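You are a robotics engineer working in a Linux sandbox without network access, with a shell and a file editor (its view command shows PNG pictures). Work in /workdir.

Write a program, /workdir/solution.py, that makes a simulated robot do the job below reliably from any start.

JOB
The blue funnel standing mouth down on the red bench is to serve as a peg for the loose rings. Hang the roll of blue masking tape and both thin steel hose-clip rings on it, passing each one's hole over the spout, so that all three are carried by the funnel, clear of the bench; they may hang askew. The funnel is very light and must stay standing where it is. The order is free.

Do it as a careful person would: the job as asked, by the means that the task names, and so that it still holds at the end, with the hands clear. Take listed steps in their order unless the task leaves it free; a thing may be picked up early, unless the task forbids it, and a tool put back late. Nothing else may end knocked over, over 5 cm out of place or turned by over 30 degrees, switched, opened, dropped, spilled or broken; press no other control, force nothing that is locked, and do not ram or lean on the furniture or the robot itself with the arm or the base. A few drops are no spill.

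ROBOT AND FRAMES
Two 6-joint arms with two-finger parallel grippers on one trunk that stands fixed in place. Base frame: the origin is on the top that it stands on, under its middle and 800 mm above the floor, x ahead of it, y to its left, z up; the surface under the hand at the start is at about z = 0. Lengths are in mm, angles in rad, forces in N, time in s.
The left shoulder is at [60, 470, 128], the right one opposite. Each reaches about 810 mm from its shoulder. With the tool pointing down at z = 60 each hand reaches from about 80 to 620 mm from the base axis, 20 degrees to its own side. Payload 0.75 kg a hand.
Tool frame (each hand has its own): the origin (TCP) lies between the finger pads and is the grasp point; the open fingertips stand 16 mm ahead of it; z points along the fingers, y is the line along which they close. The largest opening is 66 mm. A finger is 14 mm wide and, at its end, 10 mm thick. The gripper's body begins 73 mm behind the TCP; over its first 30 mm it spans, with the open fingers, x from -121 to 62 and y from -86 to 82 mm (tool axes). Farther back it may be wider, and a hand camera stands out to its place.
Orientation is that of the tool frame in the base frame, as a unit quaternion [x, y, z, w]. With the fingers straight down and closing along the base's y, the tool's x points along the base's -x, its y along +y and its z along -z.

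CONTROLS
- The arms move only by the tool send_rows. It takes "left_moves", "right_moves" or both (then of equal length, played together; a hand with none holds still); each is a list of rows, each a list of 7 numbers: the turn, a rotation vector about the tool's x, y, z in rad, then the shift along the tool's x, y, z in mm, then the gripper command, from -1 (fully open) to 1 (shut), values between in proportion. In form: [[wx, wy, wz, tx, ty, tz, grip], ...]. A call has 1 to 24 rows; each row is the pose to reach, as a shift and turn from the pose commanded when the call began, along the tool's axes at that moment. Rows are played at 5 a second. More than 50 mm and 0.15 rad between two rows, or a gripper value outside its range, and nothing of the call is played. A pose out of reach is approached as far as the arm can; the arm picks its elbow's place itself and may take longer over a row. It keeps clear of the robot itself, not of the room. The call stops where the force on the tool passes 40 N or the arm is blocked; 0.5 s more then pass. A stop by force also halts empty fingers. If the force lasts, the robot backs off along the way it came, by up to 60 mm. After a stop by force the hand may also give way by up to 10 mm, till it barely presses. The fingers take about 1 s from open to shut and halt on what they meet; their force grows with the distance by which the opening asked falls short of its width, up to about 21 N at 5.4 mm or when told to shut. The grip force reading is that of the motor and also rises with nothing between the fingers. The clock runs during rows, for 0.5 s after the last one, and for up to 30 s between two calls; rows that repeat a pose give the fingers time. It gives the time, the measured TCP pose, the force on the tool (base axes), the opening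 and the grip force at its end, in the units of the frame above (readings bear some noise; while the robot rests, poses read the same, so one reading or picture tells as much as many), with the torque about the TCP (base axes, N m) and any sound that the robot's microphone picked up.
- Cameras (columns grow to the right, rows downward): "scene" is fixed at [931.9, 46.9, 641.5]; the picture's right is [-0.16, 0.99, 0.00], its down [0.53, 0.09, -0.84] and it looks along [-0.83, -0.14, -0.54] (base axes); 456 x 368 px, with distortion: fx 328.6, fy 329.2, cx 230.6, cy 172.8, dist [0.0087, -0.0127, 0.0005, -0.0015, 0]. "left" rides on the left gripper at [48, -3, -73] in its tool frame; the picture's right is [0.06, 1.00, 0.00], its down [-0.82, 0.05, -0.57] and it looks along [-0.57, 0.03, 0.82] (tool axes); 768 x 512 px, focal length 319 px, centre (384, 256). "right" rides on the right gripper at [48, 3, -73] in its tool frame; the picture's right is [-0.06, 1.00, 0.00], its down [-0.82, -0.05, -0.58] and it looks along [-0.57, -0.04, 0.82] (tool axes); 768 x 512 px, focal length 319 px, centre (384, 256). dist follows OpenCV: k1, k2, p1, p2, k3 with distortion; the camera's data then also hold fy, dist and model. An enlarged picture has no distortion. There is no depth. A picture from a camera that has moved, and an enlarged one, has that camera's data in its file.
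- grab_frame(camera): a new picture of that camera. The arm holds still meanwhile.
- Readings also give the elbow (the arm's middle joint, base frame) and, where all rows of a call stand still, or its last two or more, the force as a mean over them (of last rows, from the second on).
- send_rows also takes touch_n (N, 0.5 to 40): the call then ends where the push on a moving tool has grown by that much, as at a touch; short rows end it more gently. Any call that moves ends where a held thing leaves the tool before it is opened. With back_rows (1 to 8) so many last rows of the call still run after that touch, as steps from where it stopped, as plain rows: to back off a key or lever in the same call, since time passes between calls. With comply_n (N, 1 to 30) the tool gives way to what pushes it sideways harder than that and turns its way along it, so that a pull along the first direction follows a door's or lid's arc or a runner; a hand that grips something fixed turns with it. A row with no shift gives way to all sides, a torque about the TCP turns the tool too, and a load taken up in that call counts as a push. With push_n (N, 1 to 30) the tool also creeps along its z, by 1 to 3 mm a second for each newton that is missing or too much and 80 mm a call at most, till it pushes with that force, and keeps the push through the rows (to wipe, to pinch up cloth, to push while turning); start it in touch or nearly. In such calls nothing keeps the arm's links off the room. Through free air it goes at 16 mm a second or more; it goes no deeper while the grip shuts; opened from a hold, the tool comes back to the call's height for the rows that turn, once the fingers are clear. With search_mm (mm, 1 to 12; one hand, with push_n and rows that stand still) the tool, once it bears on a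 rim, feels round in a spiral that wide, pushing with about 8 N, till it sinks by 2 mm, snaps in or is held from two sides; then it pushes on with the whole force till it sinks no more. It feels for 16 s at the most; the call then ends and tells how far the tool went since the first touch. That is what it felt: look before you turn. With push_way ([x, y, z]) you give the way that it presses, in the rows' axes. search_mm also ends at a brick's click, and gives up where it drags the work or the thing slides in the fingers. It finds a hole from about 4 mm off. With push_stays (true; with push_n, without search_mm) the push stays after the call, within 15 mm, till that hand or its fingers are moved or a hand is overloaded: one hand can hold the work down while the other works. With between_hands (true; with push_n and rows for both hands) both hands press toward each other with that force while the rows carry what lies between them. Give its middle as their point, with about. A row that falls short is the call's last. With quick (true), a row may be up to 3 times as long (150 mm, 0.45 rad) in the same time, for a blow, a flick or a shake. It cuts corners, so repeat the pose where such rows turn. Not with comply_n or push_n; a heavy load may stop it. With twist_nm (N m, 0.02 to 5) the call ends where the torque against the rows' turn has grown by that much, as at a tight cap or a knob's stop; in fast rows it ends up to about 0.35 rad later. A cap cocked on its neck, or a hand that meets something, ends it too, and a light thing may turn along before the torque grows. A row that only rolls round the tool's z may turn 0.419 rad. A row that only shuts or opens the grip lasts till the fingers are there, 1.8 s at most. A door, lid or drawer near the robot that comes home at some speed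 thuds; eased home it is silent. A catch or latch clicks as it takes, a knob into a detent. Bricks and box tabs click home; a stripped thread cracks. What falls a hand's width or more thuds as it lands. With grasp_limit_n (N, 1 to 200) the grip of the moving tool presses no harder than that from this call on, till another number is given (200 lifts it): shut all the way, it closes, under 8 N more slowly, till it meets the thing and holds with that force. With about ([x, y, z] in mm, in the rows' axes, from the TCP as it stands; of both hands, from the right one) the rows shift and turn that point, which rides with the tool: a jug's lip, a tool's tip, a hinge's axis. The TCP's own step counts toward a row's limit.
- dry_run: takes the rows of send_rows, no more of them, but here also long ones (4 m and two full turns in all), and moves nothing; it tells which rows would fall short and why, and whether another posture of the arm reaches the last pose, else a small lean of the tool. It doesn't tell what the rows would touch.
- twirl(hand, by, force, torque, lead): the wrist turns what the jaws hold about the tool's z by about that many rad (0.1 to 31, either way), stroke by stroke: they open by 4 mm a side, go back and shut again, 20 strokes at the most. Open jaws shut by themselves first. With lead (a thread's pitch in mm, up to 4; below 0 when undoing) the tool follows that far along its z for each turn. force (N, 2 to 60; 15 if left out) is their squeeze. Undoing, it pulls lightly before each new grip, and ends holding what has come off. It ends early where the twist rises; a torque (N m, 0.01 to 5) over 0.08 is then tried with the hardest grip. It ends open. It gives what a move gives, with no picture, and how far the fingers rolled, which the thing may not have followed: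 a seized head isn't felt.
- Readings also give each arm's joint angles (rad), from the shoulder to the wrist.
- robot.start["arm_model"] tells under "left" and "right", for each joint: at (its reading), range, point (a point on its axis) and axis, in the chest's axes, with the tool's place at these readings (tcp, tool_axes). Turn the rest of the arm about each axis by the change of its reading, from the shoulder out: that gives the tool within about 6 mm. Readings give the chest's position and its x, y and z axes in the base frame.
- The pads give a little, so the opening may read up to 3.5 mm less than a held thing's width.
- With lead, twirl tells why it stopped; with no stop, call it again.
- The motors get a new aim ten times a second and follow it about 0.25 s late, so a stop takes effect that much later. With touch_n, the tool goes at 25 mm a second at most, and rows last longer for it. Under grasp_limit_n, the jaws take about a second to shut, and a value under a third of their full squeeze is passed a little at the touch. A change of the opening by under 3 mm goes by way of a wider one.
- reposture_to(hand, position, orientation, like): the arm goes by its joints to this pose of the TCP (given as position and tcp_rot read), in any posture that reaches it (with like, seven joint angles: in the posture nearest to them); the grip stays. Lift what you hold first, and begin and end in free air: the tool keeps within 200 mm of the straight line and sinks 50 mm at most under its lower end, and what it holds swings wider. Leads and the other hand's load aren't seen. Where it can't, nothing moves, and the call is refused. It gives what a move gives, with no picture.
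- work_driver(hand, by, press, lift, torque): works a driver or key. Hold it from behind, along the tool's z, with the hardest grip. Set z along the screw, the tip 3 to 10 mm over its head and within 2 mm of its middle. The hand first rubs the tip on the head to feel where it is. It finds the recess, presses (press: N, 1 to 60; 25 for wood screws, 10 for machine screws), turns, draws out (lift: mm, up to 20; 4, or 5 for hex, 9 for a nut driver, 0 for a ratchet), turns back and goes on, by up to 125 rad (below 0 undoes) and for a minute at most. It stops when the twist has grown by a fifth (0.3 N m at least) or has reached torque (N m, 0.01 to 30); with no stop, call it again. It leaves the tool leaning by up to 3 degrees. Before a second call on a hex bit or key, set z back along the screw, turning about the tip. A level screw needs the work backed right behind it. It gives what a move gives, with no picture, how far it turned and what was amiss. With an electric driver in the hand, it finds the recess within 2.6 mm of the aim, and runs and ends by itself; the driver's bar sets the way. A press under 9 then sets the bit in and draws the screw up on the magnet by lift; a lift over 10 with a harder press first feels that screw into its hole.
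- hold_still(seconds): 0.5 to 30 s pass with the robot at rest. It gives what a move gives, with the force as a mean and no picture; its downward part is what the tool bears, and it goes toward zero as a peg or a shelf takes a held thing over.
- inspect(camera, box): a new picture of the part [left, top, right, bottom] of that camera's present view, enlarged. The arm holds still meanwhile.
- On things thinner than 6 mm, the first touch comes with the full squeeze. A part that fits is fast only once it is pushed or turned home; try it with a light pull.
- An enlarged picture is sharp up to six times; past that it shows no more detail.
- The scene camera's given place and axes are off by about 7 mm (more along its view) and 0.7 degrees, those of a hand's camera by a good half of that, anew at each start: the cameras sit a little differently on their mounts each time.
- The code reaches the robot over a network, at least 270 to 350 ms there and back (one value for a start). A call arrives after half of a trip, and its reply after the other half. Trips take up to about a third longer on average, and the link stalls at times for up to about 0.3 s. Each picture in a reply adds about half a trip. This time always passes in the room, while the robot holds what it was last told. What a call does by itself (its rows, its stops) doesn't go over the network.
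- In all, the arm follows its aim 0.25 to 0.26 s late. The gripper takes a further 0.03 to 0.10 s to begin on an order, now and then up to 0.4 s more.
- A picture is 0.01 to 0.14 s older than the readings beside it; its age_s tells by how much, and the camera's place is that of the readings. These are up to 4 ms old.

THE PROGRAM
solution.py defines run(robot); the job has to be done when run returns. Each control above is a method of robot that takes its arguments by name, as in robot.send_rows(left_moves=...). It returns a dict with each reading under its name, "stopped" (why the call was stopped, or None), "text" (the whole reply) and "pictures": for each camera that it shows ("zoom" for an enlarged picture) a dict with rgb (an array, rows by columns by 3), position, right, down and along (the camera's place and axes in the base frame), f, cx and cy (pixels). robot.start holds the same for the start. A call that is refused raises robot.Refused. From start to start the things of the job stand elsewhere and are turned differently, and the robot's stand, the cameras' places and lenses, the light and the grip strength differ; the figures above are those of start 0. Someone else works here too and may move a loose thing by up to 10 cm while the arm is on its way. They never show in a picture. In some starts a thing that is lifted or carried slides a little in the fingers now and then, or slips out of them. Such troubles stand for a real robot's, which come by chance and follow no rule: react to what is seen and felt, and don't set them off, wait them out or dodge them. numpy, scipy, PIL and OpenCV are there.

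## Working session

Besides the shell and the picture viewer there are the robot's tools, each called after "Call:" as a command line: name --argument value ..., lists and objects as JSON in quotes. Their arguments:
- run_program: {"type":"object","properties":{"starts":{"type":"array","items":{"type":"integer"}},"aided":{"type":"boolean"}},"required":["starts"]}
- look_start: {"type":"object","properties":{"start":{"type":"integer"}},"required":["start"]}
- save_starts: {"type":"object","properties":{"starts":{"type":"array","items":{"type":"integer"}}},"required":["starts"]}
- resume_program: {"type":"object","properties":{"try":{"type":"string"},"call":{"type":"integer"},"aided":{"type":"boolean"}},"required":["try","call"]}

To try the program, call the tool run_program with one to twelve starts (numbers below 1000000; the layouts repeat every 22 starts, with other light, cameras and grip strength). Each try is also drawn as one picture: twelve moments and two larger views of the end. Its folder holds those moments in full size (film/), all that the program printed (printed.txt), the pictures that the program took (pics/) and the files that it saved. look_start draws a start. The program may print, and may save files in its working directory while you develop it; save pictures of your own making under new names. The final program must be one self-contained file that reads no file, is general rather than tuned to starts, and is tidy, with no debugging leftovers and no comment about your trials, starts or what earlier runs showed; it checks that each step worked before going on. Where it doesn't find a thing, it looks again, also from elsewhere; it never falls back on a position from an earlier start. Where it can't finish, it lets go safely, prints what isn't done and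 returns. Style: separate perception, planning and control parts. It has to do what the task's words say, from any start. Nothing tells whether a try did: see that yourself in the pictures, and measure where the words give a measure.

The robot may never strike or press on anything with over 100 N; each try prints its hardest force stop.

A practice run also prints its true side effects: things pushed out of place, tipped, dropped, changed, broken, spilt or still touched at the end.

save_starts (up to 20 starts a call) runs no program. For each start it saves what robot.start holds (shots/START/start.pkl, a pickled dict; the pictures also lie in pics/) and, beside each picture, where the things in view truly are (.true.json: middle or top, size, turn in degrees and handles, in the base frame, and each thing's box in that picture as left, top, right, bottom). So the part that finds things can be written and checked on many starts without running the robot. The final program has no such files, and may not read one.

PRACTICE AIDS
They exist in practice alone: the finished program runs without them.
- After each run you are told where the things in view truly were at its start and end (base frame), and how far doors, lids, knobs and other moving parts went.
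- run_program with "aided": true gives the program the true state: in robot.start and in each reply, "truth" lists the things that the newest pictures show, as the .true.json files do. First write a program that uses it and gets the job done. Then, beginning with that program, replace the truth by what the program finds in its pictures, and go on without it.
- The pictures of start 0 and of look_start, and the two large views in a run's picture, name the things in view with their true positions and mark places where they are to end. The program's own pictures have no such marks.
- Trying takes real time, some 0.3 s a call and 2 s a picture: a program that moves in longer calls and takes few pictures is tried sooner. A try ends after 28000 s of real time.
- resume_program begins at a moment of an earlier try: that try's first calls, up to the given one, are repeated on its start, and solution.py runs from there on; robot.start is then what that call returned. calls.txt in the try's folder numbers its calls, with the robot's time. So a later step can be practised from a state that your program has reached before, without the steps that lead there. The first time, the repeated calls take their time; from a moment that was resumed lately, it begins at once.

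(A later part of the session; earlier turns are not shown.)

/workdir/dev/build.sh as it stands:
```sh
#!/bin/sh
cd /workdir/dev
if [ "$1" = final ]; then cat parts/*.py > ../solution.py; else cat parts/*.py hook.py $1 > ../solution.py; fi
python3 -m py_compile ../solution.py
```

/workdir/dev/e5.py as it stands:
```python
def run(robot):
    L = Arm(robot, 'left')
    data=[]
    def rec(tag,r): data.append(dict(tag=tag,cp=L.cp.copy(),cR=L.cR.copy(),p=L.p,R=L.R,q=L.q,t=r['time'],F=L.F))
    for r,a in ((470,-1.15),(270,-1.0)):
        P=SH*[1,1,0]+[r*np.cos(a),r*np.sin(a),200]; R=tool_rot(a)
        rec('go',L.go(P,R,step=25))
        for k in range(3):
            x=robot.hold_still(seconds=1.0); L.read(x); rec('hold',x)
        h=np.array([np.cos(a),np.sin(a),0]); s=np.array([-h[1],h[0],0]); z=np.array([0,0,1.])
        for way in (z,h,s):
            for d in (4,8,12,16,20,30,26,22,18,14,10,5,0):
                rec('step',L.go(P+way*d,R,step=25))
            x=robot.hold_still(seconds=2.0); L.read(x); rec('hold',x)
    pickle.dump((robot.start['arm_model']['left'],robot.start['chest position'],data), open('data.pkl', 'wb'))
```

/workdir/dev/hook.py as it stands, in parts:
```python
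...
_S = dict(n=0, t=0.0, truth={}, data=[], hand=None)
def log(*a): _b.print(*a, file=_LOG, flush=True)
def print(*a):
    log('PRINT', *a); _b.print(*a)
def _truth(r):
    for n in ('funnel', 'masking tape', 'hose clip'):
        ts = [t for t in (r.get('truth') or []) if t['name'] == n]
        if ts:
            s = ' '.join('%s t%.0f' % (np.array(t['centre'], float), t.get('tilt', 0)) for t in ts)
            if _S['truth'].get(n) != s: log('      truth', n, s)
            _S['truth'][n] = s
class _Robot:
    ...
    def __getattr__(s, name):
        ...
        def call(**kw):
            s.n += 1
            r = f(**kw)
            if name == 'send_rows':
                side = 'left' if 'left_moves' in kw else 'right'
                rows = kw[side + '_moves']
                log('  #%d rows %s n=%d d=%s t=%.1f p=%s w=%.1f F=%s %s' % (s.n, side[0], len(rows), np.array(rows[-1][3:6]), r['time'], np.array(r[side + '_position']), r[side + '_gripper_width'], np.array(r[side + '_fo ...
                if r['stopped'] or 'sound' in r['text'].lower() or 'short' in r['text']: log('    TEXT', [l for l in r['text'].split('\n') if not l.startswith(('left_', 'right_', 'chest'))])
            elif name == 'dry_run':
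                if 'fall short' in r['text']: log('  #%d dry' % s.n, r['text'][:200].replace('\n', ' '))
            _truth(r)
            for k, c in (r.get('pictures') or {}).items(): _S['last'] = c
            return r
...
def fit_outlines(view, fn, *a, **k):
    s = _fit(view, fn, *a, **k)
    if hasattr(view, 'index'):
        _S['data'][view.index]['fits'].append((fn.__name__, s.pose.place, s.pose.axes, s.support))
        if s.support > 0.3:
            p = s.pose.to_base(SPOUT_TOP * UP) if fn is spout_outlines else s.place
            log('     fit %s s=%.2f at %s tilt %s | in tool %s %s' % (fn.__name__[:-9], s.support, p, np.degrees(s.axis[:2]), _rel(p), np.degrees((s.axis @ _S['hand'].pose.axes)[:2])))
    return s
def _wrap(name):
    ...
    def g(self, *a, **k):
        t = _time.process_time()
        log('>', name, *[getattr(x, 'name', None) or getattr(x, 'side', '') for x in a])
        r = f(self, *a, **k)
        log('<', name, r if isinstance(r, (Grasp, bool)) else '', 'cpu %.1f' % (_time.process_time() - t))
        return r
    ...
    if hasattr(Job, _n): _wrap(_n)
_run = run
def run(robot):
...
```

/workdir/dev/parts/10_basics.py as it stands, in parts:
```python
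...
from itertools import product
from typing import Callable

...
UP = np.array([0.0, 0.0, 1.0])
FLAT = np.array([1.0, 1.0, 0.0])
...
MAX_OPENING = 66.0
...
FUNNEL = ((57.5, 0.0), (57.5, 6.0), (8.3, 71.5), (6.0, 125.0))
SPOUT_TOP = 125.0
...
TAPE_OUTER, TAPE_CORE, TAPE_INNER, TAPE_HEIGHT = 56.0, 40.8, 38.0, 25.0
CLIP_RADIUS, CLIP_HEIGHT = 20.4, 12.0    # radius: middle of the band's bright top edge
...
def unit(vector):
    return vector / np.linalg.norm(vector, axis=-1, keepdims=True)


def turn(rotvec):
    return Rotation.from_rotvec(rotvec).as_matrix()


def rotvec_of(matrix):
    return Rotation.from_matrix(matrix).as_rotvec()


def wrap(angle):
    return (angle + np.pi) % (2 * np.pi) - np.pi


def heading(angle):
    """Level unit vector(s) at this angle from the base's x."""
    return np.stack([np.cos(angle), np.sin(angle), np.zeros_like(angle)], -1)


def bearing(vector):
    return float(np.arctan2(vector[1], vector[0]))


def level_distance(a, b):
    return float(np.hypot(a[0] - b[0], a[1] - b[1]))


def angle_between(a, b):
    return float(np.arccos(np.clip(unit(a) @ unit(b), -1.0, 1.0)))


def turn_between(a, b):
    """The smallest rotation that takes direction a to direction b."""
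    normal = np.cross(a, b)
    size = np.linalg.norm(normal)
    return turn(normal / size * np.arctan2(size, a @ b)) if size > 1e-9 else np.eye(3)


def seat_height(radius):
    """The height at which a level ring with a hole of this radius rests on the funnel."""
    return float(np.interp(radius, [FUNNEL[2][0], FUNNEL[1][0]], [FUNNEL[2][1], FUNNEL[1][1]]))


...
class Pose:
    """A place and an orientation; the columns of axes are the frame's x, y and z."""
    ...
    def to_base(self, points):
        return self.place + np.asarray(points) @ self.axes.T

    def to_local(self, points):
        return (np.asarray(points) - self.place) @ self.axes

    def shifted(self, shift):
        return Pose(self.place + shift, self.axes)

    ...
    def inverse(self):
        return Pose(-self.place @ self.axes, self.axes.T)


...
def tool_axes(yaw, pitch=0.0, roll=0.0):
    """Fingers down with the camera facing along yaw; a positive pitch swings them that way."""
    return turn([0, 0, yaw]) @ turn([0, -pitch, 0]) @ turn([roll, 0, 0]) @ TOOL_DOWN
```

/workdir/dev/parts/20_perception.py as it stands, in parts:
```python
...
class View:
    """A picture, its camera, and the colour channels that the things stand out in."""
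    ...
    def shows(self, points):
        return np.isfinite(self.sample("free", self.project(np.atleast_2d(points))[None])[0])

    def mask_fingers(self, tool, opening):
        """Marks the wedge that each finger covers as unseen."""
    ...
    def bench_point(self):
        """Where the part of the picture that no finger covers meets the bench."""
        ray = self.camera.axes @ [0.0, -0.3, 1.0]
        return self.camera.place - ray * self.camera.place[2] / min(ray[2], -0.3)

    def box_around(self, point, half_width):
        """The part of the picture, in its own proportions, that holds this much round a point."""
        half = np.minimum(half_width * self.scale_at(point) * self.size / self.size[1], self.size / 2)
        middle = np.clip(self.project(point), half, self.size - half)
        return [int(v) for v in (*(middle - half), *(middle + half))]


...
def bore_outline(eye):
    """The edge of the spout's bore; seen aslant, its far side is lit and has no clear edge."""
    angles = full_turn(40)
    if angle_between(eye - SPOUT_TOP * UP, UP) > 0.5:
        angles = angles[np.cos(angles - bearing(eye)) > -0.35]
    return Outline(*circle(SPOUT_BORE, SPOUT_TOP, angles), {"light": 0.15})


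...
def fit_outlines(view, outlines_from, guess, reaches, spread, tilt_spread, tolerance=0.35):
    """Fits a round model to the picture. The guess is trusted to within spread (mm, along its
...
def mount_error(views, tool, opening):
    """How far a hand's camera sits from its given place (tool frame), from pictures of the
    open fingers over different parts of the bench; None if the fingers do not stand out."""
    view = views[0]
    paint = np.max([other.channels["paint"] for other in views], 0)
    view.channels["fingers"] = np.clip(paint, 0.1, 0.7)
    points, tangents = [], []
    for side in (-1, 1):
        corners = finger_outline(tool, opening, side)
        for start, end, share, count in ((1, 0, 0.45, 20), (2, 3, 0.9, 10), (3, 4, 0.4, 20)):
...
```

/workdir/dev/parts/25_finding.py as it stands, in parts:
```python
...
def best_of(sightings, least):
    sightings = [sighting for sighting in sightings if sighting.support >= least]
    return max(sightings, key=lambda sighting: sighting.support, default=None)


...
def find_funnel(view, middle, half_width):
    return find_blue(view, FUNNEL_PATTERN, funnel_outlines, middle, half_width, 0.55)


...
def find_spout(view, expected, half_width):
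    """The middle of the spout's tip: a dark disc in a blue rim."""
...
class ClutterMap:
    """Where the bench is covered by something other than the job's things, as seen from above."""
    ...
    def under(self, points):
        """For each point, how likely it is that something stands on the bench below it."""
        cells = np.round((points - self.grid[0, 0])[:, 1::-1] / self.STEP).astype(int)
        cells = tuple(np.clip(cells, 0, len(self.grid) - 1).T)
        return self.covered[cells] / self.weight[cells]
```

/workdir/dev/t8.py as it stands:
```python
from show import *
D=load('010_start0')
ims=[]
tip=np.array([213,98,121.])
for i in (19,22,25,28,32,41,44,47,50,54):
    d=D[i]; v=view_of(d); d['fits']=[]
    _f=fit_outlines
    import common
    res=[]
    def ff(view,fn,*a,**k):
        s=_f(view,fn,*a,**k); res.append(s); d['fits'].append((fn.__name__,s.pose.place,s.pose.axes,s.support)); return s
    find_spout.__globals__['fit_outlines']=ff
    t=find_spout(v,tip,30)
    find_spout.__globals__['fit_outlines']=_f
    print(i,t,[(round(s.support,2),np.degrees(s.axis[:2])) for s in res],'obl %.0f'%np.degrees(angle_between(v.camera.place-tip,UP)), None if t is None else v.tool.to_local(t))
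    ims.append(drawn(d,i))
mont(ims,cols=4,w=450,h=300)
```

View /workdir/m0.png

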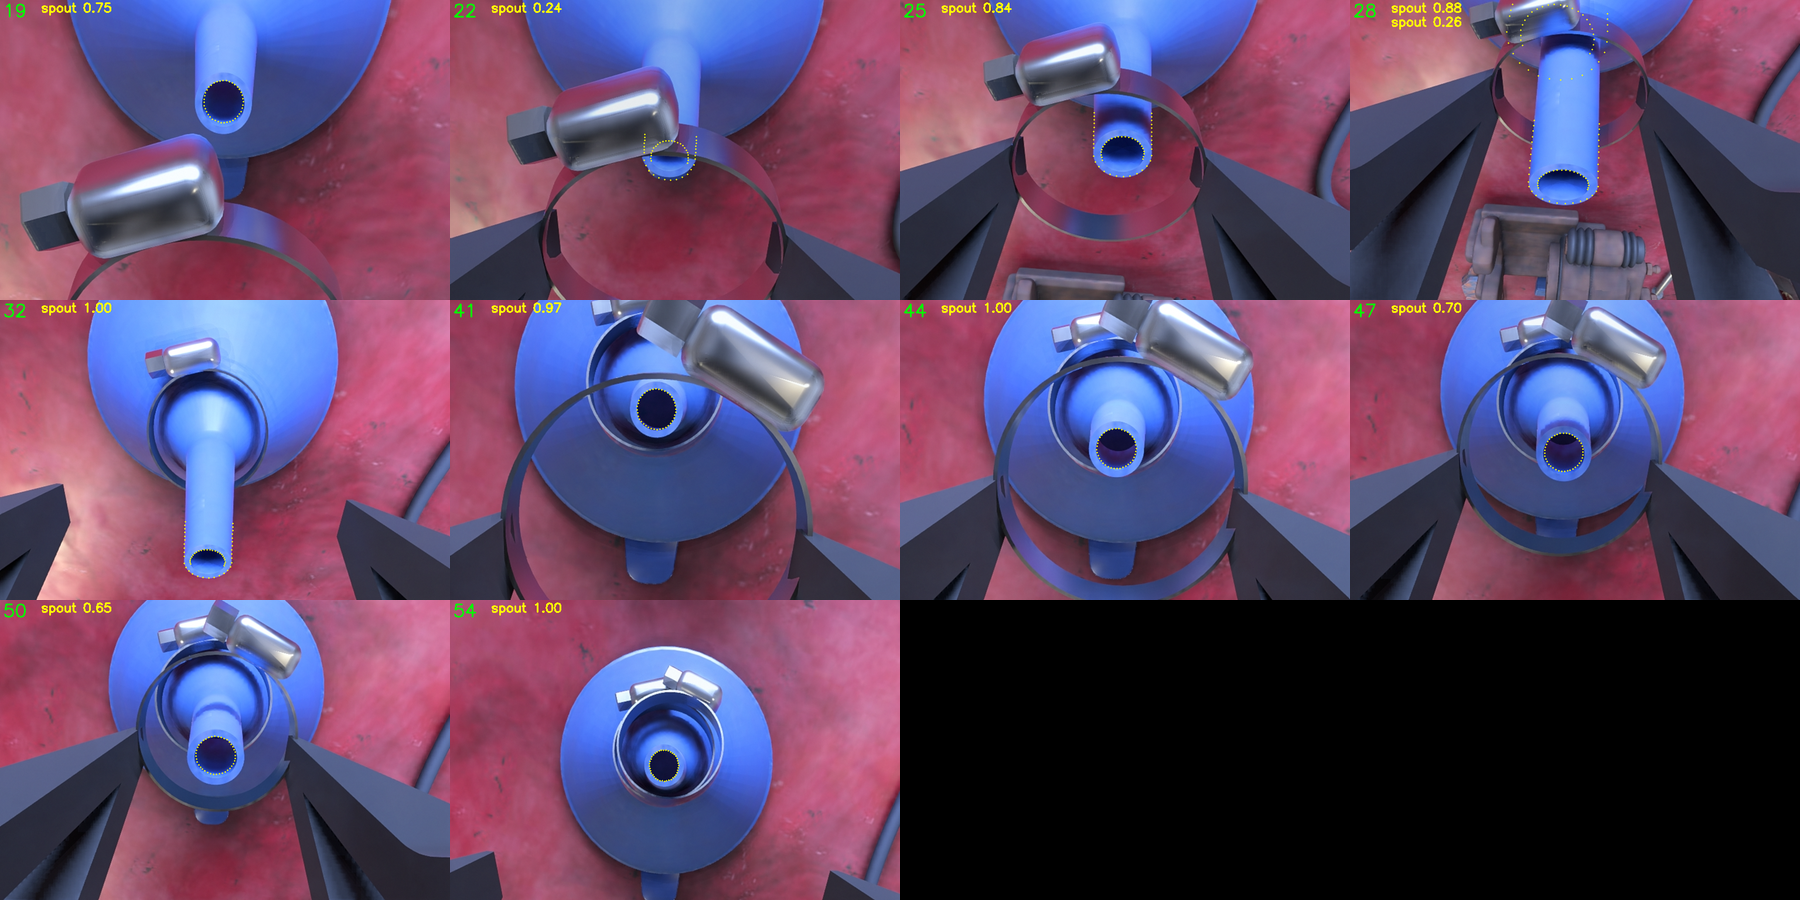

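```bash
cd /workdir/dev; sed -i 's/angle_between(eye - SPOUT_TOP \* UP, UP) > 0.5/angle_between(eye - SPOUT_TOP * UP, UP) > 0.2/' parts/20_perception.py; python3 t8.py | cut -c1-40
cat > parts/30_planning.py <<'E'


# =============================================================================
# Planning
# =============================================================================

# ---- the arm ----------------------------------------------------------------

UPPER_ARM, FOREARM, WRIST_TO_TCP = 305.9, 300.0, 200.0
TOOL_ON_WRIST = Pose(np.array([WRIST_TO_TCP, 0.0, 0.0]), turn([0.0, np.pi / 2, 0.0]))
TRAVEL_HEIGHT = 200.0                # of the TCP: a held ring then clears the spout


def wrist_of(tool):
    return tool.to_base([0.0, 0.0, -WRIST_TO_TCP])


def joints_of(shoulder, tool):
    """Waist, shoulder, elbow, forearm roll, wrist bend and wrist roll, with the elbow up."""
    reach = wrist_of(tool) - shoulder
    span = np.linalg.norm(reach)
    lift, fold = np.arccos(np.clip([(span ** 2 + UPPER_ARM ** 2 - FOREARM ** 2) / (2 * span * UPPER_ARM),
                                    (span ** 2 - UPPER_ARM ** 2 - FOREARM ** 2) / (2 * UPPER_ARM * FOREARM)], -1, 1))
    lift += np.arcsin(reach[2] / span)
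    forearm = turn([0, 0, bearing(reach)]) @ turn([0, fold - lift, 0])
    wrist = Rotation.from_matrix(forearm.T @ tool.axes @ TOOL_ON_WRIST.axes.T).as_euler("XYX")
    return np.r_[bearing(reach), -lift, fold, wrist]


def frames_of(shoulder, joints):
    """The frames at the elbow, the wrist and the tool."""
    upper_arm = Pose(shoulder, turn([0, 0, joints[0]]) @ turn([0, joints[1], 0]))
    elbow = upper_arm @ Pose(np.array([UPPER_ARM, 0.0, 0.0]), turn([0, joints[2], 0]))
    wrist = elbow @ Pose(np.array([FOREARM, 0.0, 0.0]), Rotation.from_euler("XYX", joints[3:]).as_matrix())
    return elbow, wrist, wrist @ TOOL_ON_WRIST


def backed_off(tool, distance):
    return tool.shifted(-distance * tool.axes[:, 2])


def raised(tool, height=TRAVEL_HEIGHT):
    return tool.shifted(max(height - tool.place[2], 0.0) * UP)


# ---- paths ------------------------------------------------------------------

def separation(a, b):
    """The distance and the angle between two poses."""
    return np.array([np.linalg.norm(b.place - a.place), np.linalg.norm(rotvec_of(a.axes.T @ b.axes))])


def blend(a, b, share):
    return Pose(a.place + share * (b.place - a.place), a.axes @ turn(share * rotvec_of(a.axes.T @ b.axes)))


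def eased(extent, step):
    """Shares of a move of this distance and angle at which to set rows: it starts and ends slowly."""
    count = int(np.ceil(1.5 * max(extent[0] / step, extent[1] / 0.12, 1e-3)))
    shares = np.linspace(0, 1, count + 1)[1:]
    return shares ** 2 * (3 - 2 * shares)


def straight(start, goal, step):
    return [blend(start, goal, share) for share in eased(separation(start, goal), step)]


def route(shoulder, start, goal, step):
    """Up to the travel height, over by the joints, and down."""
    first, last = joints_of(shoulder, raised(start)), joints_of(shoulder, raised(goal))

    def on_the_way(share):
        return raised(frames_of(shoulder, first + share * (last - first))[2])

    probes = [on_the_way(share) for share in np.linspace(0, 1, 7)]
    extent = sum(separation(a, b) for a, b in zip(probes, probes[1:]))
    return (straight(start, raised(start), step) + [on_the_way(share) for share in eased(extent, step)]
            + straight(raised(goal), goal, step))


# Where a hand looks from: (radius, azimuth toward the other arm, height, yaw from that azimuth, pitch).
LOOKOUTS = ((220, 0.25, 240, 0.0, -0.5), (220, 0.9, 230, 0.0, -0.5), (220, 1.45, 230, 0.0, -0.5),
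            (300, 1.35, 270, 0.0, -0.1), (370, 1.15, 270, -0.85, -0.1), (490, 1.25, 230, 0.0, 0.25))
PARKING = (280, 0.3, 300, 0.0, 0.0)


def station(shoulder, radius, azimuth, height, yaw, pitch):
    inward = -np.sign(shoulder[1])
    place = shoulder * FLAT + radius * heading(inward * azimuth) + height * UP
    return Pose(place, tool_axes(inward * (azimuth + yaw), pitch))


# ---- what is in the way -----------------------------------------------------

ARM_BASE = ((72.0, 0.0), (72.0, 78.0), (50.0, 82.0), (50.0, 160.0))
ARM_PLATE = ((106.0, 0.0), (106.0, 11.0))
MAST = ((50.0, 0.0), (50.0, 45.0), (40.0, 50.0), (40.0, 85.0), (22.0, 90.0), (22.0, 450.0))
LOADED_FUNNEL = ((60.0, 0.0), (60.0, 62.0), (32.0, 64.0), (32.0, 85.0), (8.0, 87.0), (6.0, SPOUT_TOP))


def gripper_points(opening):
    """Points on the surface of the fingers, the rail and the cameras, in the tool frame."""
    points = []
    for z, back, front, thickness in ((16, -3, 9, 3), (0, -8, 12, 10), (-20, -15, 14, 18),
                                      (-40, -24, 22, 26), (-60, -28, 29, 29)):
        points += product((back, front), np.outer((-1, 1), (opening / 2, opening / 2 + thickness)).flat, [z])
    points += product((-38, 0, 30), np.linspace(-84, 84, 9), [-74])
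    points += product((-122, -100, -70), (-24, 0, 24), (-95, -140))
    points += product([62], (-10, 10), [-79])
    return np.array(points, float)


def gap_to(points, foot, profile):
    """The least distance from the points to an upright round solid; about zero inside it."""
    radii, heights = np.transpose(profile)
    levels = np.linspace(heights[0], heights[-1], int(heights[-1] / 6) + 2)
    points = points - foot
    outside = np.hypot(points[:, :1], points[:, 1:2]) - np.interp(levels, heights, radii)
    return np.hypot(np.maximum(outside, 0), points[:, 2:] - levels).min()


def crowding(gap, wanted):
    """A cost that grows from 0, at the gap wanted, to 1 at none."""
    return max(1 - gap / wanted, 0.0) ** 2


def posture_cost(shoulder, tool):
    """How awkward this pose of the tool is for the arm; infinite if out of its reach."""
    slack = UPPER_ARM + FOREARM - np.linalg.norm(wrist_of(tool) - shoulder)
    joints = joints_of(shoulder, tool)
    if slack < 10 or abs(joints[3]) > 1.2 or not 0.25 < joints[4] < 2.1 or abs(joints[5]) > 2.5:
        return np.inf
    elbow, wrist, _ = frames_of(shoulder, joints)
    mast_gap = gap_to(np.linspace(elbow.place, wrist.place, 12), np.zeros(3), MAST) - 35
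    return crowding(slack, 70) + 20 * crowding(mast_gap, 40) + 0.08 * joints[5] ** 2


class Surroundings:
    """What a hand has to keep clear of: round solids as (foot, profile, weight), and clutter."""

    def __init__(self, shoulders):
        self.clutter = ClutterMap()
        self.fixtures = [(np.zeros(3), MAST, 20.0)]
        for shoulder in shoulders:
            self.fixtures += [(shoulder * FLAT, ARM_BASE, 20.0), (shoulder * FLAT, ARM_PLATE, 1.0)]

    def cost(self, points, solids, own_place, own_radius):
        """What covers the bench within own_radius of own_place does not count as clutter."""
        cost = sum(weight * crowding(gap_to(points, foot, profile), 25)
                   for foot, profile, weight in self.fixtures + solids if level_distance(foot, own_place) < 330)
        points = points[np.linalg.norm((points - own_place) * FLAT, axis=1) > own_radius]
        exposure = np.interp(points[:, 2], (0, 80, 100, 200, 240), (1.0, 0.6, 0.15, 0.1, 0.0))
        return cost + 0.3 * (exposure * self.clutter.under(points) ** 2).sum()


# ---- holding the rings ------------------------------------------------------

PAD = np.array([2.5, 0.0, 11.0])     # the part of the pads that takes a ring, in the tool frame
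HOVER = 110.0                        # how far back along the fingers an approach begins
YAWS = np.linspace(-2.1, 2.1, 29)    # of the tool, from the way the arm points
PITCHES = (0.0, -0.2, 0.2, -0.4, 0.4, -0.55, 0.55)


@dataclass(frozen=True)
class RingKind:
    """What is known of a kind of ring, and how it is held."""
    name: str
    outlines: Callable
    find: Callable
    outer: float
    hole: float
    height: float
    pinch_offset: float              # from its middle to between the pads
    pinch_height: float              # from its foot to the middle of the pads
    widths: tuple                    # the least and the greatest opening that holding it gives
    opening: float                   # with which the fingers come down round it
    lean: float                      # how far it leans when hung, for a finger to clear the spout

    def middle(self, ring):
        return ring.to_base(self.height / 2 * UP)


TAPE = RingKind("roll of tape", tape_outlines, find_tapes, TAPE_OUTER, TAPE_INNER, TAPE_HEIGHT,
                pinch_offset=47.0, pinch_height=13.0, widths=(12.0, 26.0), opening=46.0, lean=0.17)
CLIP = RingKind("hose clip", clip_outlines, find_clips, 30.0, 20.0, CLIP_HEIGHT,
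                pinch_offset=0.0, pinch_height=7.0, widths=(33.0, 56.0), opening=MAX_OPENING, lean=0.0)


@dataclass(frozen=True)
class Grasp:
    """A way to take a level ring: the tool's yaw and pitch, and the side its middle lies on."""
    kind: RingKind
    yaw: float
    pitch: float
    side: float

    def pose(self, foot):
        axes = tool_axes(self.yaw, self.pitch)
        height = self.kind.pinch_height + 4 * abs(np.sin(self.pitch))
        pads = foot + height * UP - self.side * self.kind.pinch_offset * axes[:, 1]
        return Pose(pads - axes @ PAD, axes)

    def aim(self, tool, ring):
        """The pose to be read at the grasp. A ring seen aslant tells how the hand really leans."""
        truing = turn_between(ring.axis, UP)
        goal = self.pose(tool.place + truing @ (ring.place - tool.place))
        return Pose(goal.place, truing.T @ goal.axes)


def rank_grasps(shoulder, kind, ring, surroundings, solids):
    """The ways to take this ring off the bench, as (cost, grasp)."""
    foot, ranked = ring.place * FLAT, []
    points = gripper_points(kind.opening)
    sides = (-1.0, 1.0) if kind.pinch_offset else (0.0,)
    for yaw, pitch, side in product(bearing(foot - shoulder) + YAWS, PITCHES, sides):
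        grasp = Grasp(kind, yaw, pitch, side)
        tool = grasp.pose(foot)
        cost = 2.5 * pitch ** 2 + max(posture_cost(shoulder, pose) for pose in (tool, raised(backed_off(tool, HOVER))))
        if np.isfinite(cost):
            swept = np.vstack([backed_off(tool, back).to_base(points) for back in (0, 35, 70)])
            cost += surroundings.cost(swept, solids, foot, kind.outer)
            if ring.housing is not None:
                cost += 1.5 * min(abs(ring.housing @ tool.axes[:, 1]) / 0.7, 1.0) ** 4
            ranked.append((cost, grasp))
    return ranked


@dataclass(frozen=True)
class Hold:
    """A ring in the fingers; its pose is in the tool frame."""
    kind: RingKind
    ring: Pose

    def tool_for(self, axes, middle):
        """The pose of the tool that brings the ring's middle to this place."""
        return Pose(middle - axes @ self.kind.middle(self.ring), axes)

    def askew(self, axes):
        return angle_between(axes @ self.ring.axes[:, 2], UP)


def rank_carries(shoulder, hold, tip, depth, surroundings):
    """The tool's axes for lowering a held ring to this depth under the spout's tip, as (cost, axes)."""
    points, ranked = gripper_points(hold.kind.widths[1]), []
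    roll = hold.kind.lean * np.sign(hold.ring.place[1])
    for yaw, pitch in product(bearing(tip - shoulder) + YAWS, np.linspace(-0.6, 0.5, 12)):
        axes = tool_axes(yaw, pitch, roll)
        low, high = hold.tool_for(axes, tip - depth * UP), raised(hold.tool_for(axes, tip + 60 * UP))
        cost = 10 * hold.askew(tool_axes(yaw, pitch)) ** 2 + 3 * max(pitch, 0) ** 2 + 0.5 * pitch ** 2
        cost += max(posture_cost(shoulder, pose) for pose in (low, high)) if cost < 6 else np.inf
        if np.isfinite(cost):
            ranked.append((cost + surroundings.cost(low.to_base(points), [], tip, FUNNEL[0][0] + 15), axes))
    return ranked


def vantages(lens, hold, axes, height):
    """Offsets of a held ring from the spout's tip, this high over it, that leave the tip in view;
    the steepest and nearest views come first."""
    tool, ranked = hold.tool_for(axes, np.zeros(3)), []
    eye = tool.to_base(lens.camera.place)
    way = unit(eye * FLAT)
    for shift in np.arange(-45.0, 61.0, 7.5):
        tip = -height * UP - shift * way
        passing = level_distance(eye + (tip - eye) * eye[2] / (eye[2] - tip[2]), np.zeros(3))
        margin = max(hold.kind.hole - passing, passing - hold.kind.outer)
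        if margin > 8 and lens.shows(tool.to_local(tip + 15 * way)):
            ranked.append((angle_between(eye - tip, UP) + 0.004 * abs(shift) + 2 * crowding(margin, 18), -tip))
    return [offset for _, offset in sorted(ranked, key=itemgetter(0))]
E
sed -i 's/^from typing import Callable/from operator import itemgetter\nfrom typing import Callable/' parts/10_basics.py
cat > parts/40_control.py <<'E'


# =============================================================================
# Control
# =============================================================================

MAX_ROWS, MAX_CALL_TURN = 24, 2.0
MAX_ROW = np.array([45.0, 0.135])                         # distance and angle between two rows
MAX_LEAD = np.array([0.025, 0.08, 0.04, 0.03, 0.03, 0.03])   # of each joint's command over its reading


class Setback(Exception):
    """A step did not work; the message says how."""


def friction_leads(shoulder, tool):
    """How far each joint's command must at least lead it, turning forward and turning back."""
    load = level_distance(tool.place, shoulder) / 500
    return (np.array([0.0, 0.0, 0.008, 0.0, 0.002, 0.0]),
            np.array([0.0, -0.030 * load, -0.008, 0.0, -0.005, 0.0]))


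class Hand:
    """One arm with its gripper and its camera."""

    def __init__(self, robot, side):
        self.robot, self.side = robot, side
        start = robot.start
        shoulder_on_chest = np.asarray(start["arm_model"][side]["point"][1])
        self.shoulder = start["chest position"] + shoulder_on_chest @ np.asarray(start["chest axes"])
        self.read(start)
        self.command, self.grip = self.pose, -1.0
        self.lens = View(start["pictures"][side])
        self.lens.camera = self.pose.inverse() @ self.lens.camera
        self.mount_error = None

    def read(self, reply):
        self.pose = Pose(np.asarray(reply[f"{self.side}_position"], float),
                         Rotation.from_quat(reply[f"{self.side}_tcp_rot"]).as_matrix())
        self.opening = float(reply[f"{self.side}_gripper_width"])

    def rows(self, commands):
        steps = [self.command.inverse() @ command for command in commands]
        return {f"{self.side}_moves": [[*map(float, rotvec_of(step.axes)), *map(float, step.place), self.grip]
                                       for step in steps]}

    def send(self, commands):
        """Plays the commanded poses, in as many calls as it takes."""
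        while commands:
            turned = [separation(self.command, command)[1] > MAX_CALL_TURN for command in commands[:MAX_ROWS]]
            count = (turned + [True]).index(True)
            reply = self.robot.send_rows(**self.rows(commands[:count]))
            self.read(reply)
            self.command, commands = commands[count - 1], commands[count:]
            if reply["stopped"]:
                self.command = self.pose
                raise Setback(f"the {self.side} arm {reply['stopped']}")

    def follow(self, path):
        """Takes the tool along the path; each joint's command leads by what its friction holds back."""
        joints = joints_of(self.shoulder, self.pose)
        lead = np.clip(wrap(joints_of(self.shoulder, self.command) - joints), -MAX_LEAD, MAX_LEAD)
        commands = [self.command]
        for pose in path + path[-1:]:
            goal = joints_of(self.shoulder, pose)
            way = np.where(np.abs(goal - joints) > 0.002, np.sign(goal - joints), 0)
            forward, back = friction_leads(self.shoulder, pose)
            lead = np.select([way > 0, way < 0], [np.maximum(lead, forward), np.minimum(lead, back)], lead)
            joints = np.where(way != 0, goal, joints)
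            last, command = commands[-1], frames_of(self.shoulder, goal + lead)[2]
            count = int(max(separation(last, command) / MAX_ROW)) + 1
            commands += [blend(last, command, row / count) for row in range(1, count + 1)]
        self.send(commands[1:])

    def move(self, goal, step=20.0, tolerance=np.inf):
        """Goes straight there, and nudges the tool on while it rests farther off than tolerance."""
        for _ in range(3):
            self.follow(straight(self.pose, goal, step))
            if separation(self.pose, goal)[0] <= tolerance:
                break

    def travel(self, goal, step=40.0):
        self.follow(route(self.shoulder, self.pose, goal, step))

    def can_reach(self, *goals):
        path = route(self.shoulder, self.pose, goals[0], 400.0)[3::4] + list(goals)
        return "fall short" not in self.robot.dry_run(**self.rows(path))["text"]

    def set_opening(self, opening):
        grip = float(np.clip(1 - 2 * opening / MAX_OPENING, -1, 1))
        if grip != self.grip:
            self.grip = grip
            self.send([self.command] * 3)

    def look(self, point=None, half_width=None):
        """A new picture: the whole view, or enlarged to hold half_width round a point."""
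        if point is None:
            view = View(self.robot.grab_frame(camera=self.side)["pictures"][self.side])
        else:
            box = self.lens.box_around(self.pose.to_local(point), half_width)
            view = View(self.robot.inspect(camera=self.side, box=box)["pictures"]["zoom"])
        self.pose = view.camera @ self.lens.camera.inverse()
        if self.mount_error is not None:
            view.camera = view.camera.shifted(self.pose.axes @ self.mount_error)
        view.mask_fingers(self.pose, self.opening)
        return view
E
cat > parts/50_job.py <<'E'


# =============================================================================
# The job
# =============================================================================

WORK_MIDDLE, WORK_HALF_WIDTH = np.array([140.0, 180.0, 0.0]), 400.0
ATTEMPTS = 6                         # for each ring
RELEASE_GAP = 7.0                    # how far over its seat a ring is let go


class Job:
    def __init__(self, robot):
        self.robot = robot
        self.hands = [Hand(robot, side) for side in ("left", "right")]
        self.hand = self.hands[0]
        self.surroundings = Surroundings([hand.shoulder for hand in self.hands])
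        self.funnel = None
        self.tip = None
        self.loose = {TAPE: [], CLIP: []}
        self.hung = []

    # ---- searching ----------------------------------------------------------

    def note(self, view):
        self.surroundings.clutter.add(view)
        middle = view.bench_point()
        if not self.hung:
            funnel = find_funnel(view, middle, 300)
            self.funnel = best_of([s for s in (self.funnel, funnel) if s], 0)
        for kind, known in self.loose.items():
            for ring in kind.find(view, middle, 260):
                same = [other for other in known if level_distance(other.place, ring.place) < 45]
                known[:] = [other for other in known if not any(other is s for s in same)] + [best_of([ring, *same], 0)]
            known.sort(key=lambda ring: -ring.support)

    def survey(self, hand):
        views = []
        for lookout in LOOKOUTS:
            hand.travel(station(hand.shoulder, *lookout))
            views.append(hand.look())
            self.note(views[-1])
        if hand.mount_error is None:
            hand.mount_error = mount_error(views[::-1], hand.pose, hand.opening)

    def locate(self, kind):
        if not self.loose[kind]:
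            self.note(self.hand.look())
        if not self.loose[kind]:
            self.survey(self.hand)
        return self.loose[kind].pop(0) if self.loose[kind] else None

    def solids(self):
        solids = [(self.tip * FLAT, LOADED_FUNNEL if self.hung else FUNNEL, 20.0)]
        return solids + [(ring.place * FLAT, ((kind.outer, 0.0), (kind.outer, kind.height)), 2.0)
                         for kind, rings in self.loose.items() for ring in rings]

    # ---- picking ------------------------------------------------------------

    def choose_grasp(self, kind, ring, near=None):
        hand = self.hand
        ranked = rank_grasps(hand.shoulder, kind, ring, self.surroundings, self.solids())
        if near:
            ranked = [(cost + 0.3 * abs(wrap(grasp.yaw - near.yaw)), grasp) for cost, grasp in ranked]
        for margin in (8.0, 0.0):
            for _, grasp in sorted(ranked, key=itemgetter(0))[:30]:
                goal = grasp.aim(hand.pose, ring) if near else grasp.pose(ring.place * FLAT)
                inward = unit((hand.shoulder - goal.place) * FLAT)
                if hand.can_reach(backed_off(goal, HOVER), goal.shifted(margin * (inward - UP / 2))):
                    return grasp
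        raise Setback(f"there is no way to take the {kind.name}")

    def look_again(self, kind, ring, slack):
        found = kind.find(self.hand.look(ring.place, kind.outer + slack + 10), ring.place, slack)
        found = [other for other in found if level_distance(other.place, ring.place) < slack]
        if not found:
            raise Setback(f"the {kind.name} is not where it was")
        return min(found, key=lambda other: level_distance(other.place, ring.place))

    def pick(self, kind, ring):
        hand = self.hand
        grasp = self.choose_grasp(kind, ring)
        hand.travel(backed_off(grasp.pose(ring.place * FLAT), HOVER))
        self.surroundings.clutter.add(hand.look())
        ring = self.look_again(kind, ring, 50)
        grasp = self.choose_grasp(kind, ring, near=grasp)
        hand.set_opening(kind.opening)
        hover = backed_off(grasp.aim(hand.pose, ring), HOVER)
        distance, angle = separation(hand.pose, hover)
        hand.travel(hover) if distance > 50 or angle > 0.4 else hand.move(hover)
        for back, slack in ((45, 25), (22, 15), (0, 12)):
            ring = self.look_again(kind, ring, slack)
            hand.move(backed_off(grasp.aim(hand.pose, ring), back), step=15, tolerance=2 + back / 10)
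        ring = self.look_again(kind, ring, 12)
        goal = grasp.aim(hand.pose, ring)
        if separation(hand.pose, goal)[0] > 3:
            hand.move(goal, tolerance=2)
        held = hand.pose.inverse() @ ring.pose
        hand.set_opening(0)
        hand.move(backed_off(hand.pose, 35), step=10)
        return self.check_hold(Hold(kind, Pose(held.place * [1, 0, 1] + [0, grasp.side * kind.pinch_offset, 0], held.axes)))

    def check_hold(self, hold):
        hand, kind = self.hand, hold.kind
        if not kind.widths[0] < hand.opening < kind.widths[1]:
            raise Setback(f"the {kind.name} is not in the fingers")
        view = hand.look(hand.pose.to_base(hold.ring.place), kind.outer + 15)
        ring = fit_outlines(view, kind.outlines, hand.pose @ hold.ring, (6, 3, 1.5, 1), 8, 0.15)
        if ring.support < 0.25:
            raise Setback(f"the {kind.name} is not seen in the fingers")
        return Hold(kind, hand.pose.inverse() @ ring.pose)

    # ---- hanging ------------------------------------------------------------

    def sight_spout(self, slack):
        tip = find_spout(self.hand.look(self.tip, slack + 8), self.tip, slack)
        if tip is not None:
            self.tip = tip
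        return tip is not None

    def hang(self, hold):
        hand, kind = self.hand, hold.kind
        depth = SPOUT_TOP - seat_height(kind.hole) - (self.hung.count(kind) + 0.5) * kind.height - RELEASE_GAP
        axes = min(rank_carries(hand.shoulder, hold, self.tip, depth, self.surroundings), key=itemgetter(0))[1]
        for offset in vantages(hand.lens, hold, axes, 50 + kind.height / 2)[:4]:
            hand.travel(hold.tool_for(axes, self.tip + offset), step=30)
            hold = self.check_hold(hold)
            if self.sight_spout(35):
                break
        else:
            raise Setback("the spout is not seen")
        for above in (kind.height / 2 + 12, -kind.height / 2, -depth + 22):
            hand.move(hold.tool_for(axes, self.tip + above * UP), step=12, tolerance=3.0)
            hold = self.check_hold(hold)
            self.sight_spout(12)
        hand.move(hold.tool_for(axes, self.tip - depth * UP), step=8, tolerance=3.0)
        hand.look()
        hand.set_opening(hand.opening + 12)
        hand.look()
        hand.move(backed_off(hand.pose, 25), step=8)
        hand.move(backed_off(hand.pose, 85), step=15)
        hand.set_opening(MAX_OPENING)
        hand.look()
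        hand.look(self.tip - 60 * UP, 65)
        self.hung.append(kind)

    def withdraw(self):
        hand = self.hand
        hand.look()
        hand.set_opening(max(hand.opening + 12, 46))
        hand.move(backed_off(hand.pose, float(np.clip(140 - hand.pose.place[2], 0, 70))))
        hand.move(raised(hand.pose))
        hand.set_opening(MAX_OPENING)

    def run(self):
        self.survey(self.hand)
        self.tip = self.funnel.place * FLAT + SPOUT_TOP * UP
        for kind in (TAPE, CLIP, CLIP):
            for _ in range(3):
                try:
                    ring = self.locate(kind)
                    if ring:
                        self.hang(self.pick(kind, ring))
                    break
                except Setback as setback:
                    print(setback)
                    self.withdraw()
        self.hand.travel(station(self.hand.shoulder, *PARKING))


def run(robot):
    Job(robot).run()
E
python3 - <<'E'
s=open('/workdir/dev/hook.py').read()
s=s.replace("log('<', name, r if isinstance(r, (Grasp, bool)) else '',","log('<', name, ('yaw %.2f pitch %.2f side %d' % (r.yaw, r.pitch, r.side)) if isinstance(r, Grasp) else r if isinstance(r, bool) else '',")
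s=s.replace("_run = run","""_follow = Hand.follow
def _follow2(self, path):
    _follow(self, path)
    log('     err', self.pose.place - path[-1].place, np.degrees(rotvec_of(self.pose.axes @ path[-1].axes.T)))
Hand.follow = _follow2
_run = run""")
s=s.replace("        if s.support > 0.3:\n","        if s.support > 0.3 and abs(s.support - _S.get('sup', 0)) + np.abs(s.place - _S.get('pl', 0)).max() / 20 > 0.05:\n            _S['sup'], _S['pl'] = s.support, s.place\n")
s=s.replace("[l for l in r['text'].split('\\n') if not l.startswith(('left_', 'right_', 'chest'))]","[l[:170] for l in r['text'].split('\\n') if not l.startswith(('left_', 'right_', 'chest', 'time', 'left joints', 'right joints', 'stops so', 'stopped'))]")
s=s.replace("""            if _S['truth'].get(n) != s: log('      truth', n, s)
            _S['truth'][n] = s""","""            v = np.array([[*t['centre'], t.get('tilt', 0)] for t in ts], float); o = _S['truth'].get(n)
            if o is None or o.shape != v.shape or np.abs(o - v).max() > 1.5: log('      truth', n, s); _S['truth'][n] = v""")
open('/workdir/dev/hook.py','w').write(s)
E
./build.sh
python3 - <<'E'
exec(open('/workdir/dev/common.py').read())
sh=np.array([60,470,128.])
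P=Pose(np.array([200,100,150.]),tool_axes(-0.5,0.3,0.1)); j=joints_of(sh,P); print(j,separation(P,frames_of(sh,j)[2]))
for l in LOOKOUTS: print(station(sh,*l).place, posture_cost(sh,station(sh,*l)))
st=pickle.load(open('/workdir/shots/0/start.pkl','rb'))
lens=View(st['pictures']['left']); T=Pose(np.array(st['left_position']),Rotation.from_quat(st['left_tcp_rot']).as_matrix()); lens.camera=T.inverse()@lens.camera
for kind,side in ((CLIP,0),(TAPE,1)):
  for pitch in (-0.5,-0.2,0,0.2,0.4):
    g=Grasp(kind,0,pitch,side); h=Hold(kind,g.pose(np.zeros(3)).inverse())
    print(kind.name,pitch,vantages(lens,h,tool_axes(0,pitch,kind.lean),56)[:4])
E
```

```text
19 [211.33  99.84 124.45] [(1.0, array([
22 None [(0.24, array([0.01, 0.02])), (0
25 [212.23 103.94 124.68] [(0.84, array(
28 [212.41 106.16 124.78] [(0.88, array(
32 [209.3  102.76 126.81] [(1.0, array([
41 [207.87  98.18 118.48] [(0.97, array(
44 [207.84 100.07 117.85] [(1.0, array([
47 [207.46 101.65 120.71] [(1.0, array([
50 [207.75 102.93 120.14] [(1.0, array([
54 [207.88  98.91 118.83] [(1.0, array([
[-1.35 -1.31  1.59  0.32  1.18 -0.97] [0. 0.]
[273.16 415.57 240.  ] 1.3040088668617802e-34
[196.75 297.67 230.  ] 1.0372816245565093e-34
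[ 86.51 251.6  230.  ] 3.7507650931167146e-37
[125.7  177.28 270.  ] 2.8829983278852387e-36
[211.14 132.28 270.  ] 0.054482426935096695
[214.51   5.   230.  ] 1.1459801124716732e-35
hose clip -0.5 [array([ 0., -0., 56.]), array([ 2.61, -7.03, 56.  ]), array([-2.61,  7.03, 56.  ]), array([  5.22, -14.06,  56.  ])]
hose clip -0.2 [array([-14.93,  -1.42,  56.  ]), array([-7.47, -0.71, 56.  ]), array([-22.4 ,  -2.13,  56.  ]), array([-0., -0., 56.])]
hose clip 0 [array([37.44,  2.16, 56.  ]), array([-22.46,  -1.3 ,  56.  ]), array([-29.95,  -1.73,  56.  ]), array([-37.44,  -2.16,  56.  ])]
hose clip 0.2 [array([-37.47,  -1.6 ,  56.  ]), array([-44.96,  -1.92,  56.  ]), array([22.48,  0.96, 56.  ]), array([-52.45,  -2.24,  56.  ])]
hose clip 0.4 [array([14.99,  0.52, 56.  ]), array([ 7.5 ,  0.26, 56.  ]), array([-59.96,  -2.1 ,  56.  ]), array([-52.47,  -1.83,  56.  ])]
roll of tape -0.5 [array([-0.43, -7.49, 56.  ]), array([-0., -0., 56.]), array([ -0.86, -14.98,  56.  ]), array([ -1.29, -22.46,  56.  ])]
roll of tape -0.2 [array([ -6.3 , -13.61,  56.  ]), array([-3.15, -6.81, 56.  ]), array([ -9.45, -20.42,  56.  ]), array([-12.59, -27.23,  56.  ])]
roll of tape 0 [array([-13.06, -18.32,  56.  ]), array([ -8.71, -12.21,  56.  ]), array([-17.42, -24.43,  56.  ]), array([-21.77, -30.53,  56.  ])]
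roll of tape 0.2 [array([-25.57, -27.43,  56.  ]), array([-20.46, -21.94,  56.  ]), array([-30.69, -32.91,  56.  ]), array([-35.8, -38.4,  56. ])]
roll of tape 0.4 [array([-44.65, -40.08,  56.  ]), array([-39.07, -35.07,  56.  ]), array([-33.49, -30.06,  56.  ])]
```

```bash
cd /workdir/dev; sed -i 's/tip + 15 \* way/tip + 25 * way/' parts/30_planning.py; ./build.sh
```

```text
(no output)
```

Call:
run_program --starts '[0]' --aided true

```text
start 0: the program ran to its end; ended at 286 s after 173 calls; force stops 1, the hardest at 43 N; side effects: none; picture: runs/014_start0/film.png
truly, at the start (base frame, mm): masking tape middle [270.0, 250.0, 13.0], turned -90.0 degrees; funnel middle [221.0, 102.0, 63.0], turned -78.0 degrees; hose clip middle [139.0, -53.0, 6.0], turned -114.0 degrees; hose clip middle [66.0, 296.0, 6.0], turned 86.0 degrees; C-clamp screw middle [278.0, -477.0, 13.0], turned to 0.0 degrees (shut 0.0, open 16920.0); tin of brake grease middle [515.0, -430.0, 15.0], turned -80.0 degrees; pink shop rag middle [404.0, -605.0, 14.0]; caliper guide pin middle [435.0, -329.0, 7.0], turned -99.0 degrees; measuring jug middle [605.0, -525.0, 73.0], turned -20.0 degrees; C-clamp foot middle [274.0, -371.0, 13.0], slid to 0.0 (shut 0.0, open 118.0); blue C-clamp middle [307.0, -318.0, 13.0], turned -88.0 degrees; lid middle [650.0, -385.0, 216.0], turned -82.0 degrees; black worn brake pad middle [195.0, -480.0, 5.0], turned -97.0 degrees; spray button middle [441.0, 523.0, 214.0], slid to -0.0 (shut 0.0, open 3.0); brake fluid bottle middle [650.0, -385.0, 112.0], turned -82.0 degrees; old dirty brake caliper right sleeve middle [285.0, 379.0, 35.0], slid to 0.0 (shut 0.0, open 58.0)
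truly, at the end (base frame, mm): masking tape middle [228.0, 112.0, 47.0], turned -123.0 degrees; funnel middle [236.0, 105.0, 63.0], turned -79.0 degrees; hose clip middle [223.0, 121.0, 75.0], turned -134.0 degrees; hose clip middle [232.0, 123.0, 66.0], turned 167.0 degrees; C-clamp screw middle [278.0, -477.0, 13.0], turned to 0.0 degrees (shut 0.0, open 16920.0); tin of brake grease middle [515.0, -430.0, 15.0], turned -80.0 degrees; pink shop rag middle [404.0, -605.0, 14.0]; caliper guide pin middle [435.0, -329.0, 7.0], turned -99.0 degrees; measuring jug middle [605.0, -525.0, 73.0], turned -20.0 degrees; C-clamp foot middle [274.0, -371.0, 13.0], slid to 0.0 (shut 0.0, open 118.0); blue C-clamp middle [307.0, -318.0, 13.0], turned -88.0 degrees; old dirty brake caliper bleed screw middle [333.0, 402.0, 39.0], turned to 0.0 degrees (shut 0.0, open 90.0); old dirty brake caliper right sleeve middle [285.0, 379.0, 35.0], slid to 0.0 (shut 0.0, open 58.0); lid middle [650.0, -385.0, 216.0], turned -82.0 degrees; old dirty brake caliper left sleeve middle [292.0, 476.0, 35.0], slid to 0.0 (shut 0.0, open 58.0); old dirty brake caliper middle [264.0, 429.0, 36.0], turned -94.0 degrees
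truly, parts that move: C-clamp screw turns from 0 (shut) to 16920 (open) degrees: 0 at the start, 0 to 0 on the way, 0 at the end; C-clamp foot slides from 0 (shut) to 118 (open) mm: 0 at the start, 0 to 0 on the way, 0 at the end; spray button slides from 0 (shut) to 3 (open) mm: -0 at the start, -0 to -0 on the way, -0 at the end; old dirty brake caliper right sleeve slides from 0 (shut) to 58 (open) mm: 0 at the start, 0 to 0 on the way, 0 at the end; old dirty brake caliper piston slides from 0 (shut) to 16 (open) mm: 8.4 at the start, 8.4 to 8.4 on the way, 8.4 at the end; old dirty brake caliper bleed screw turns from 0 (shut) to 90 (open) degrees: 0 at the start, 0 to 0 on the way, 0 at the end; old dirty brake caliper left sleeve slides from 0 (shut) to 58 (open) mm: 0 at the start, 0 to 0 on the way, 0 at the end; vernier slider slides from 0 (shut) to 150 (open) mm: 30 at the start, 30 to 30 on the way, 30 at the end
the left arm stopped in row 3 (left hand): the force on the tool passed its limit at 43 N (the readings are from after the stop); the commanded pose is now the measured one
```

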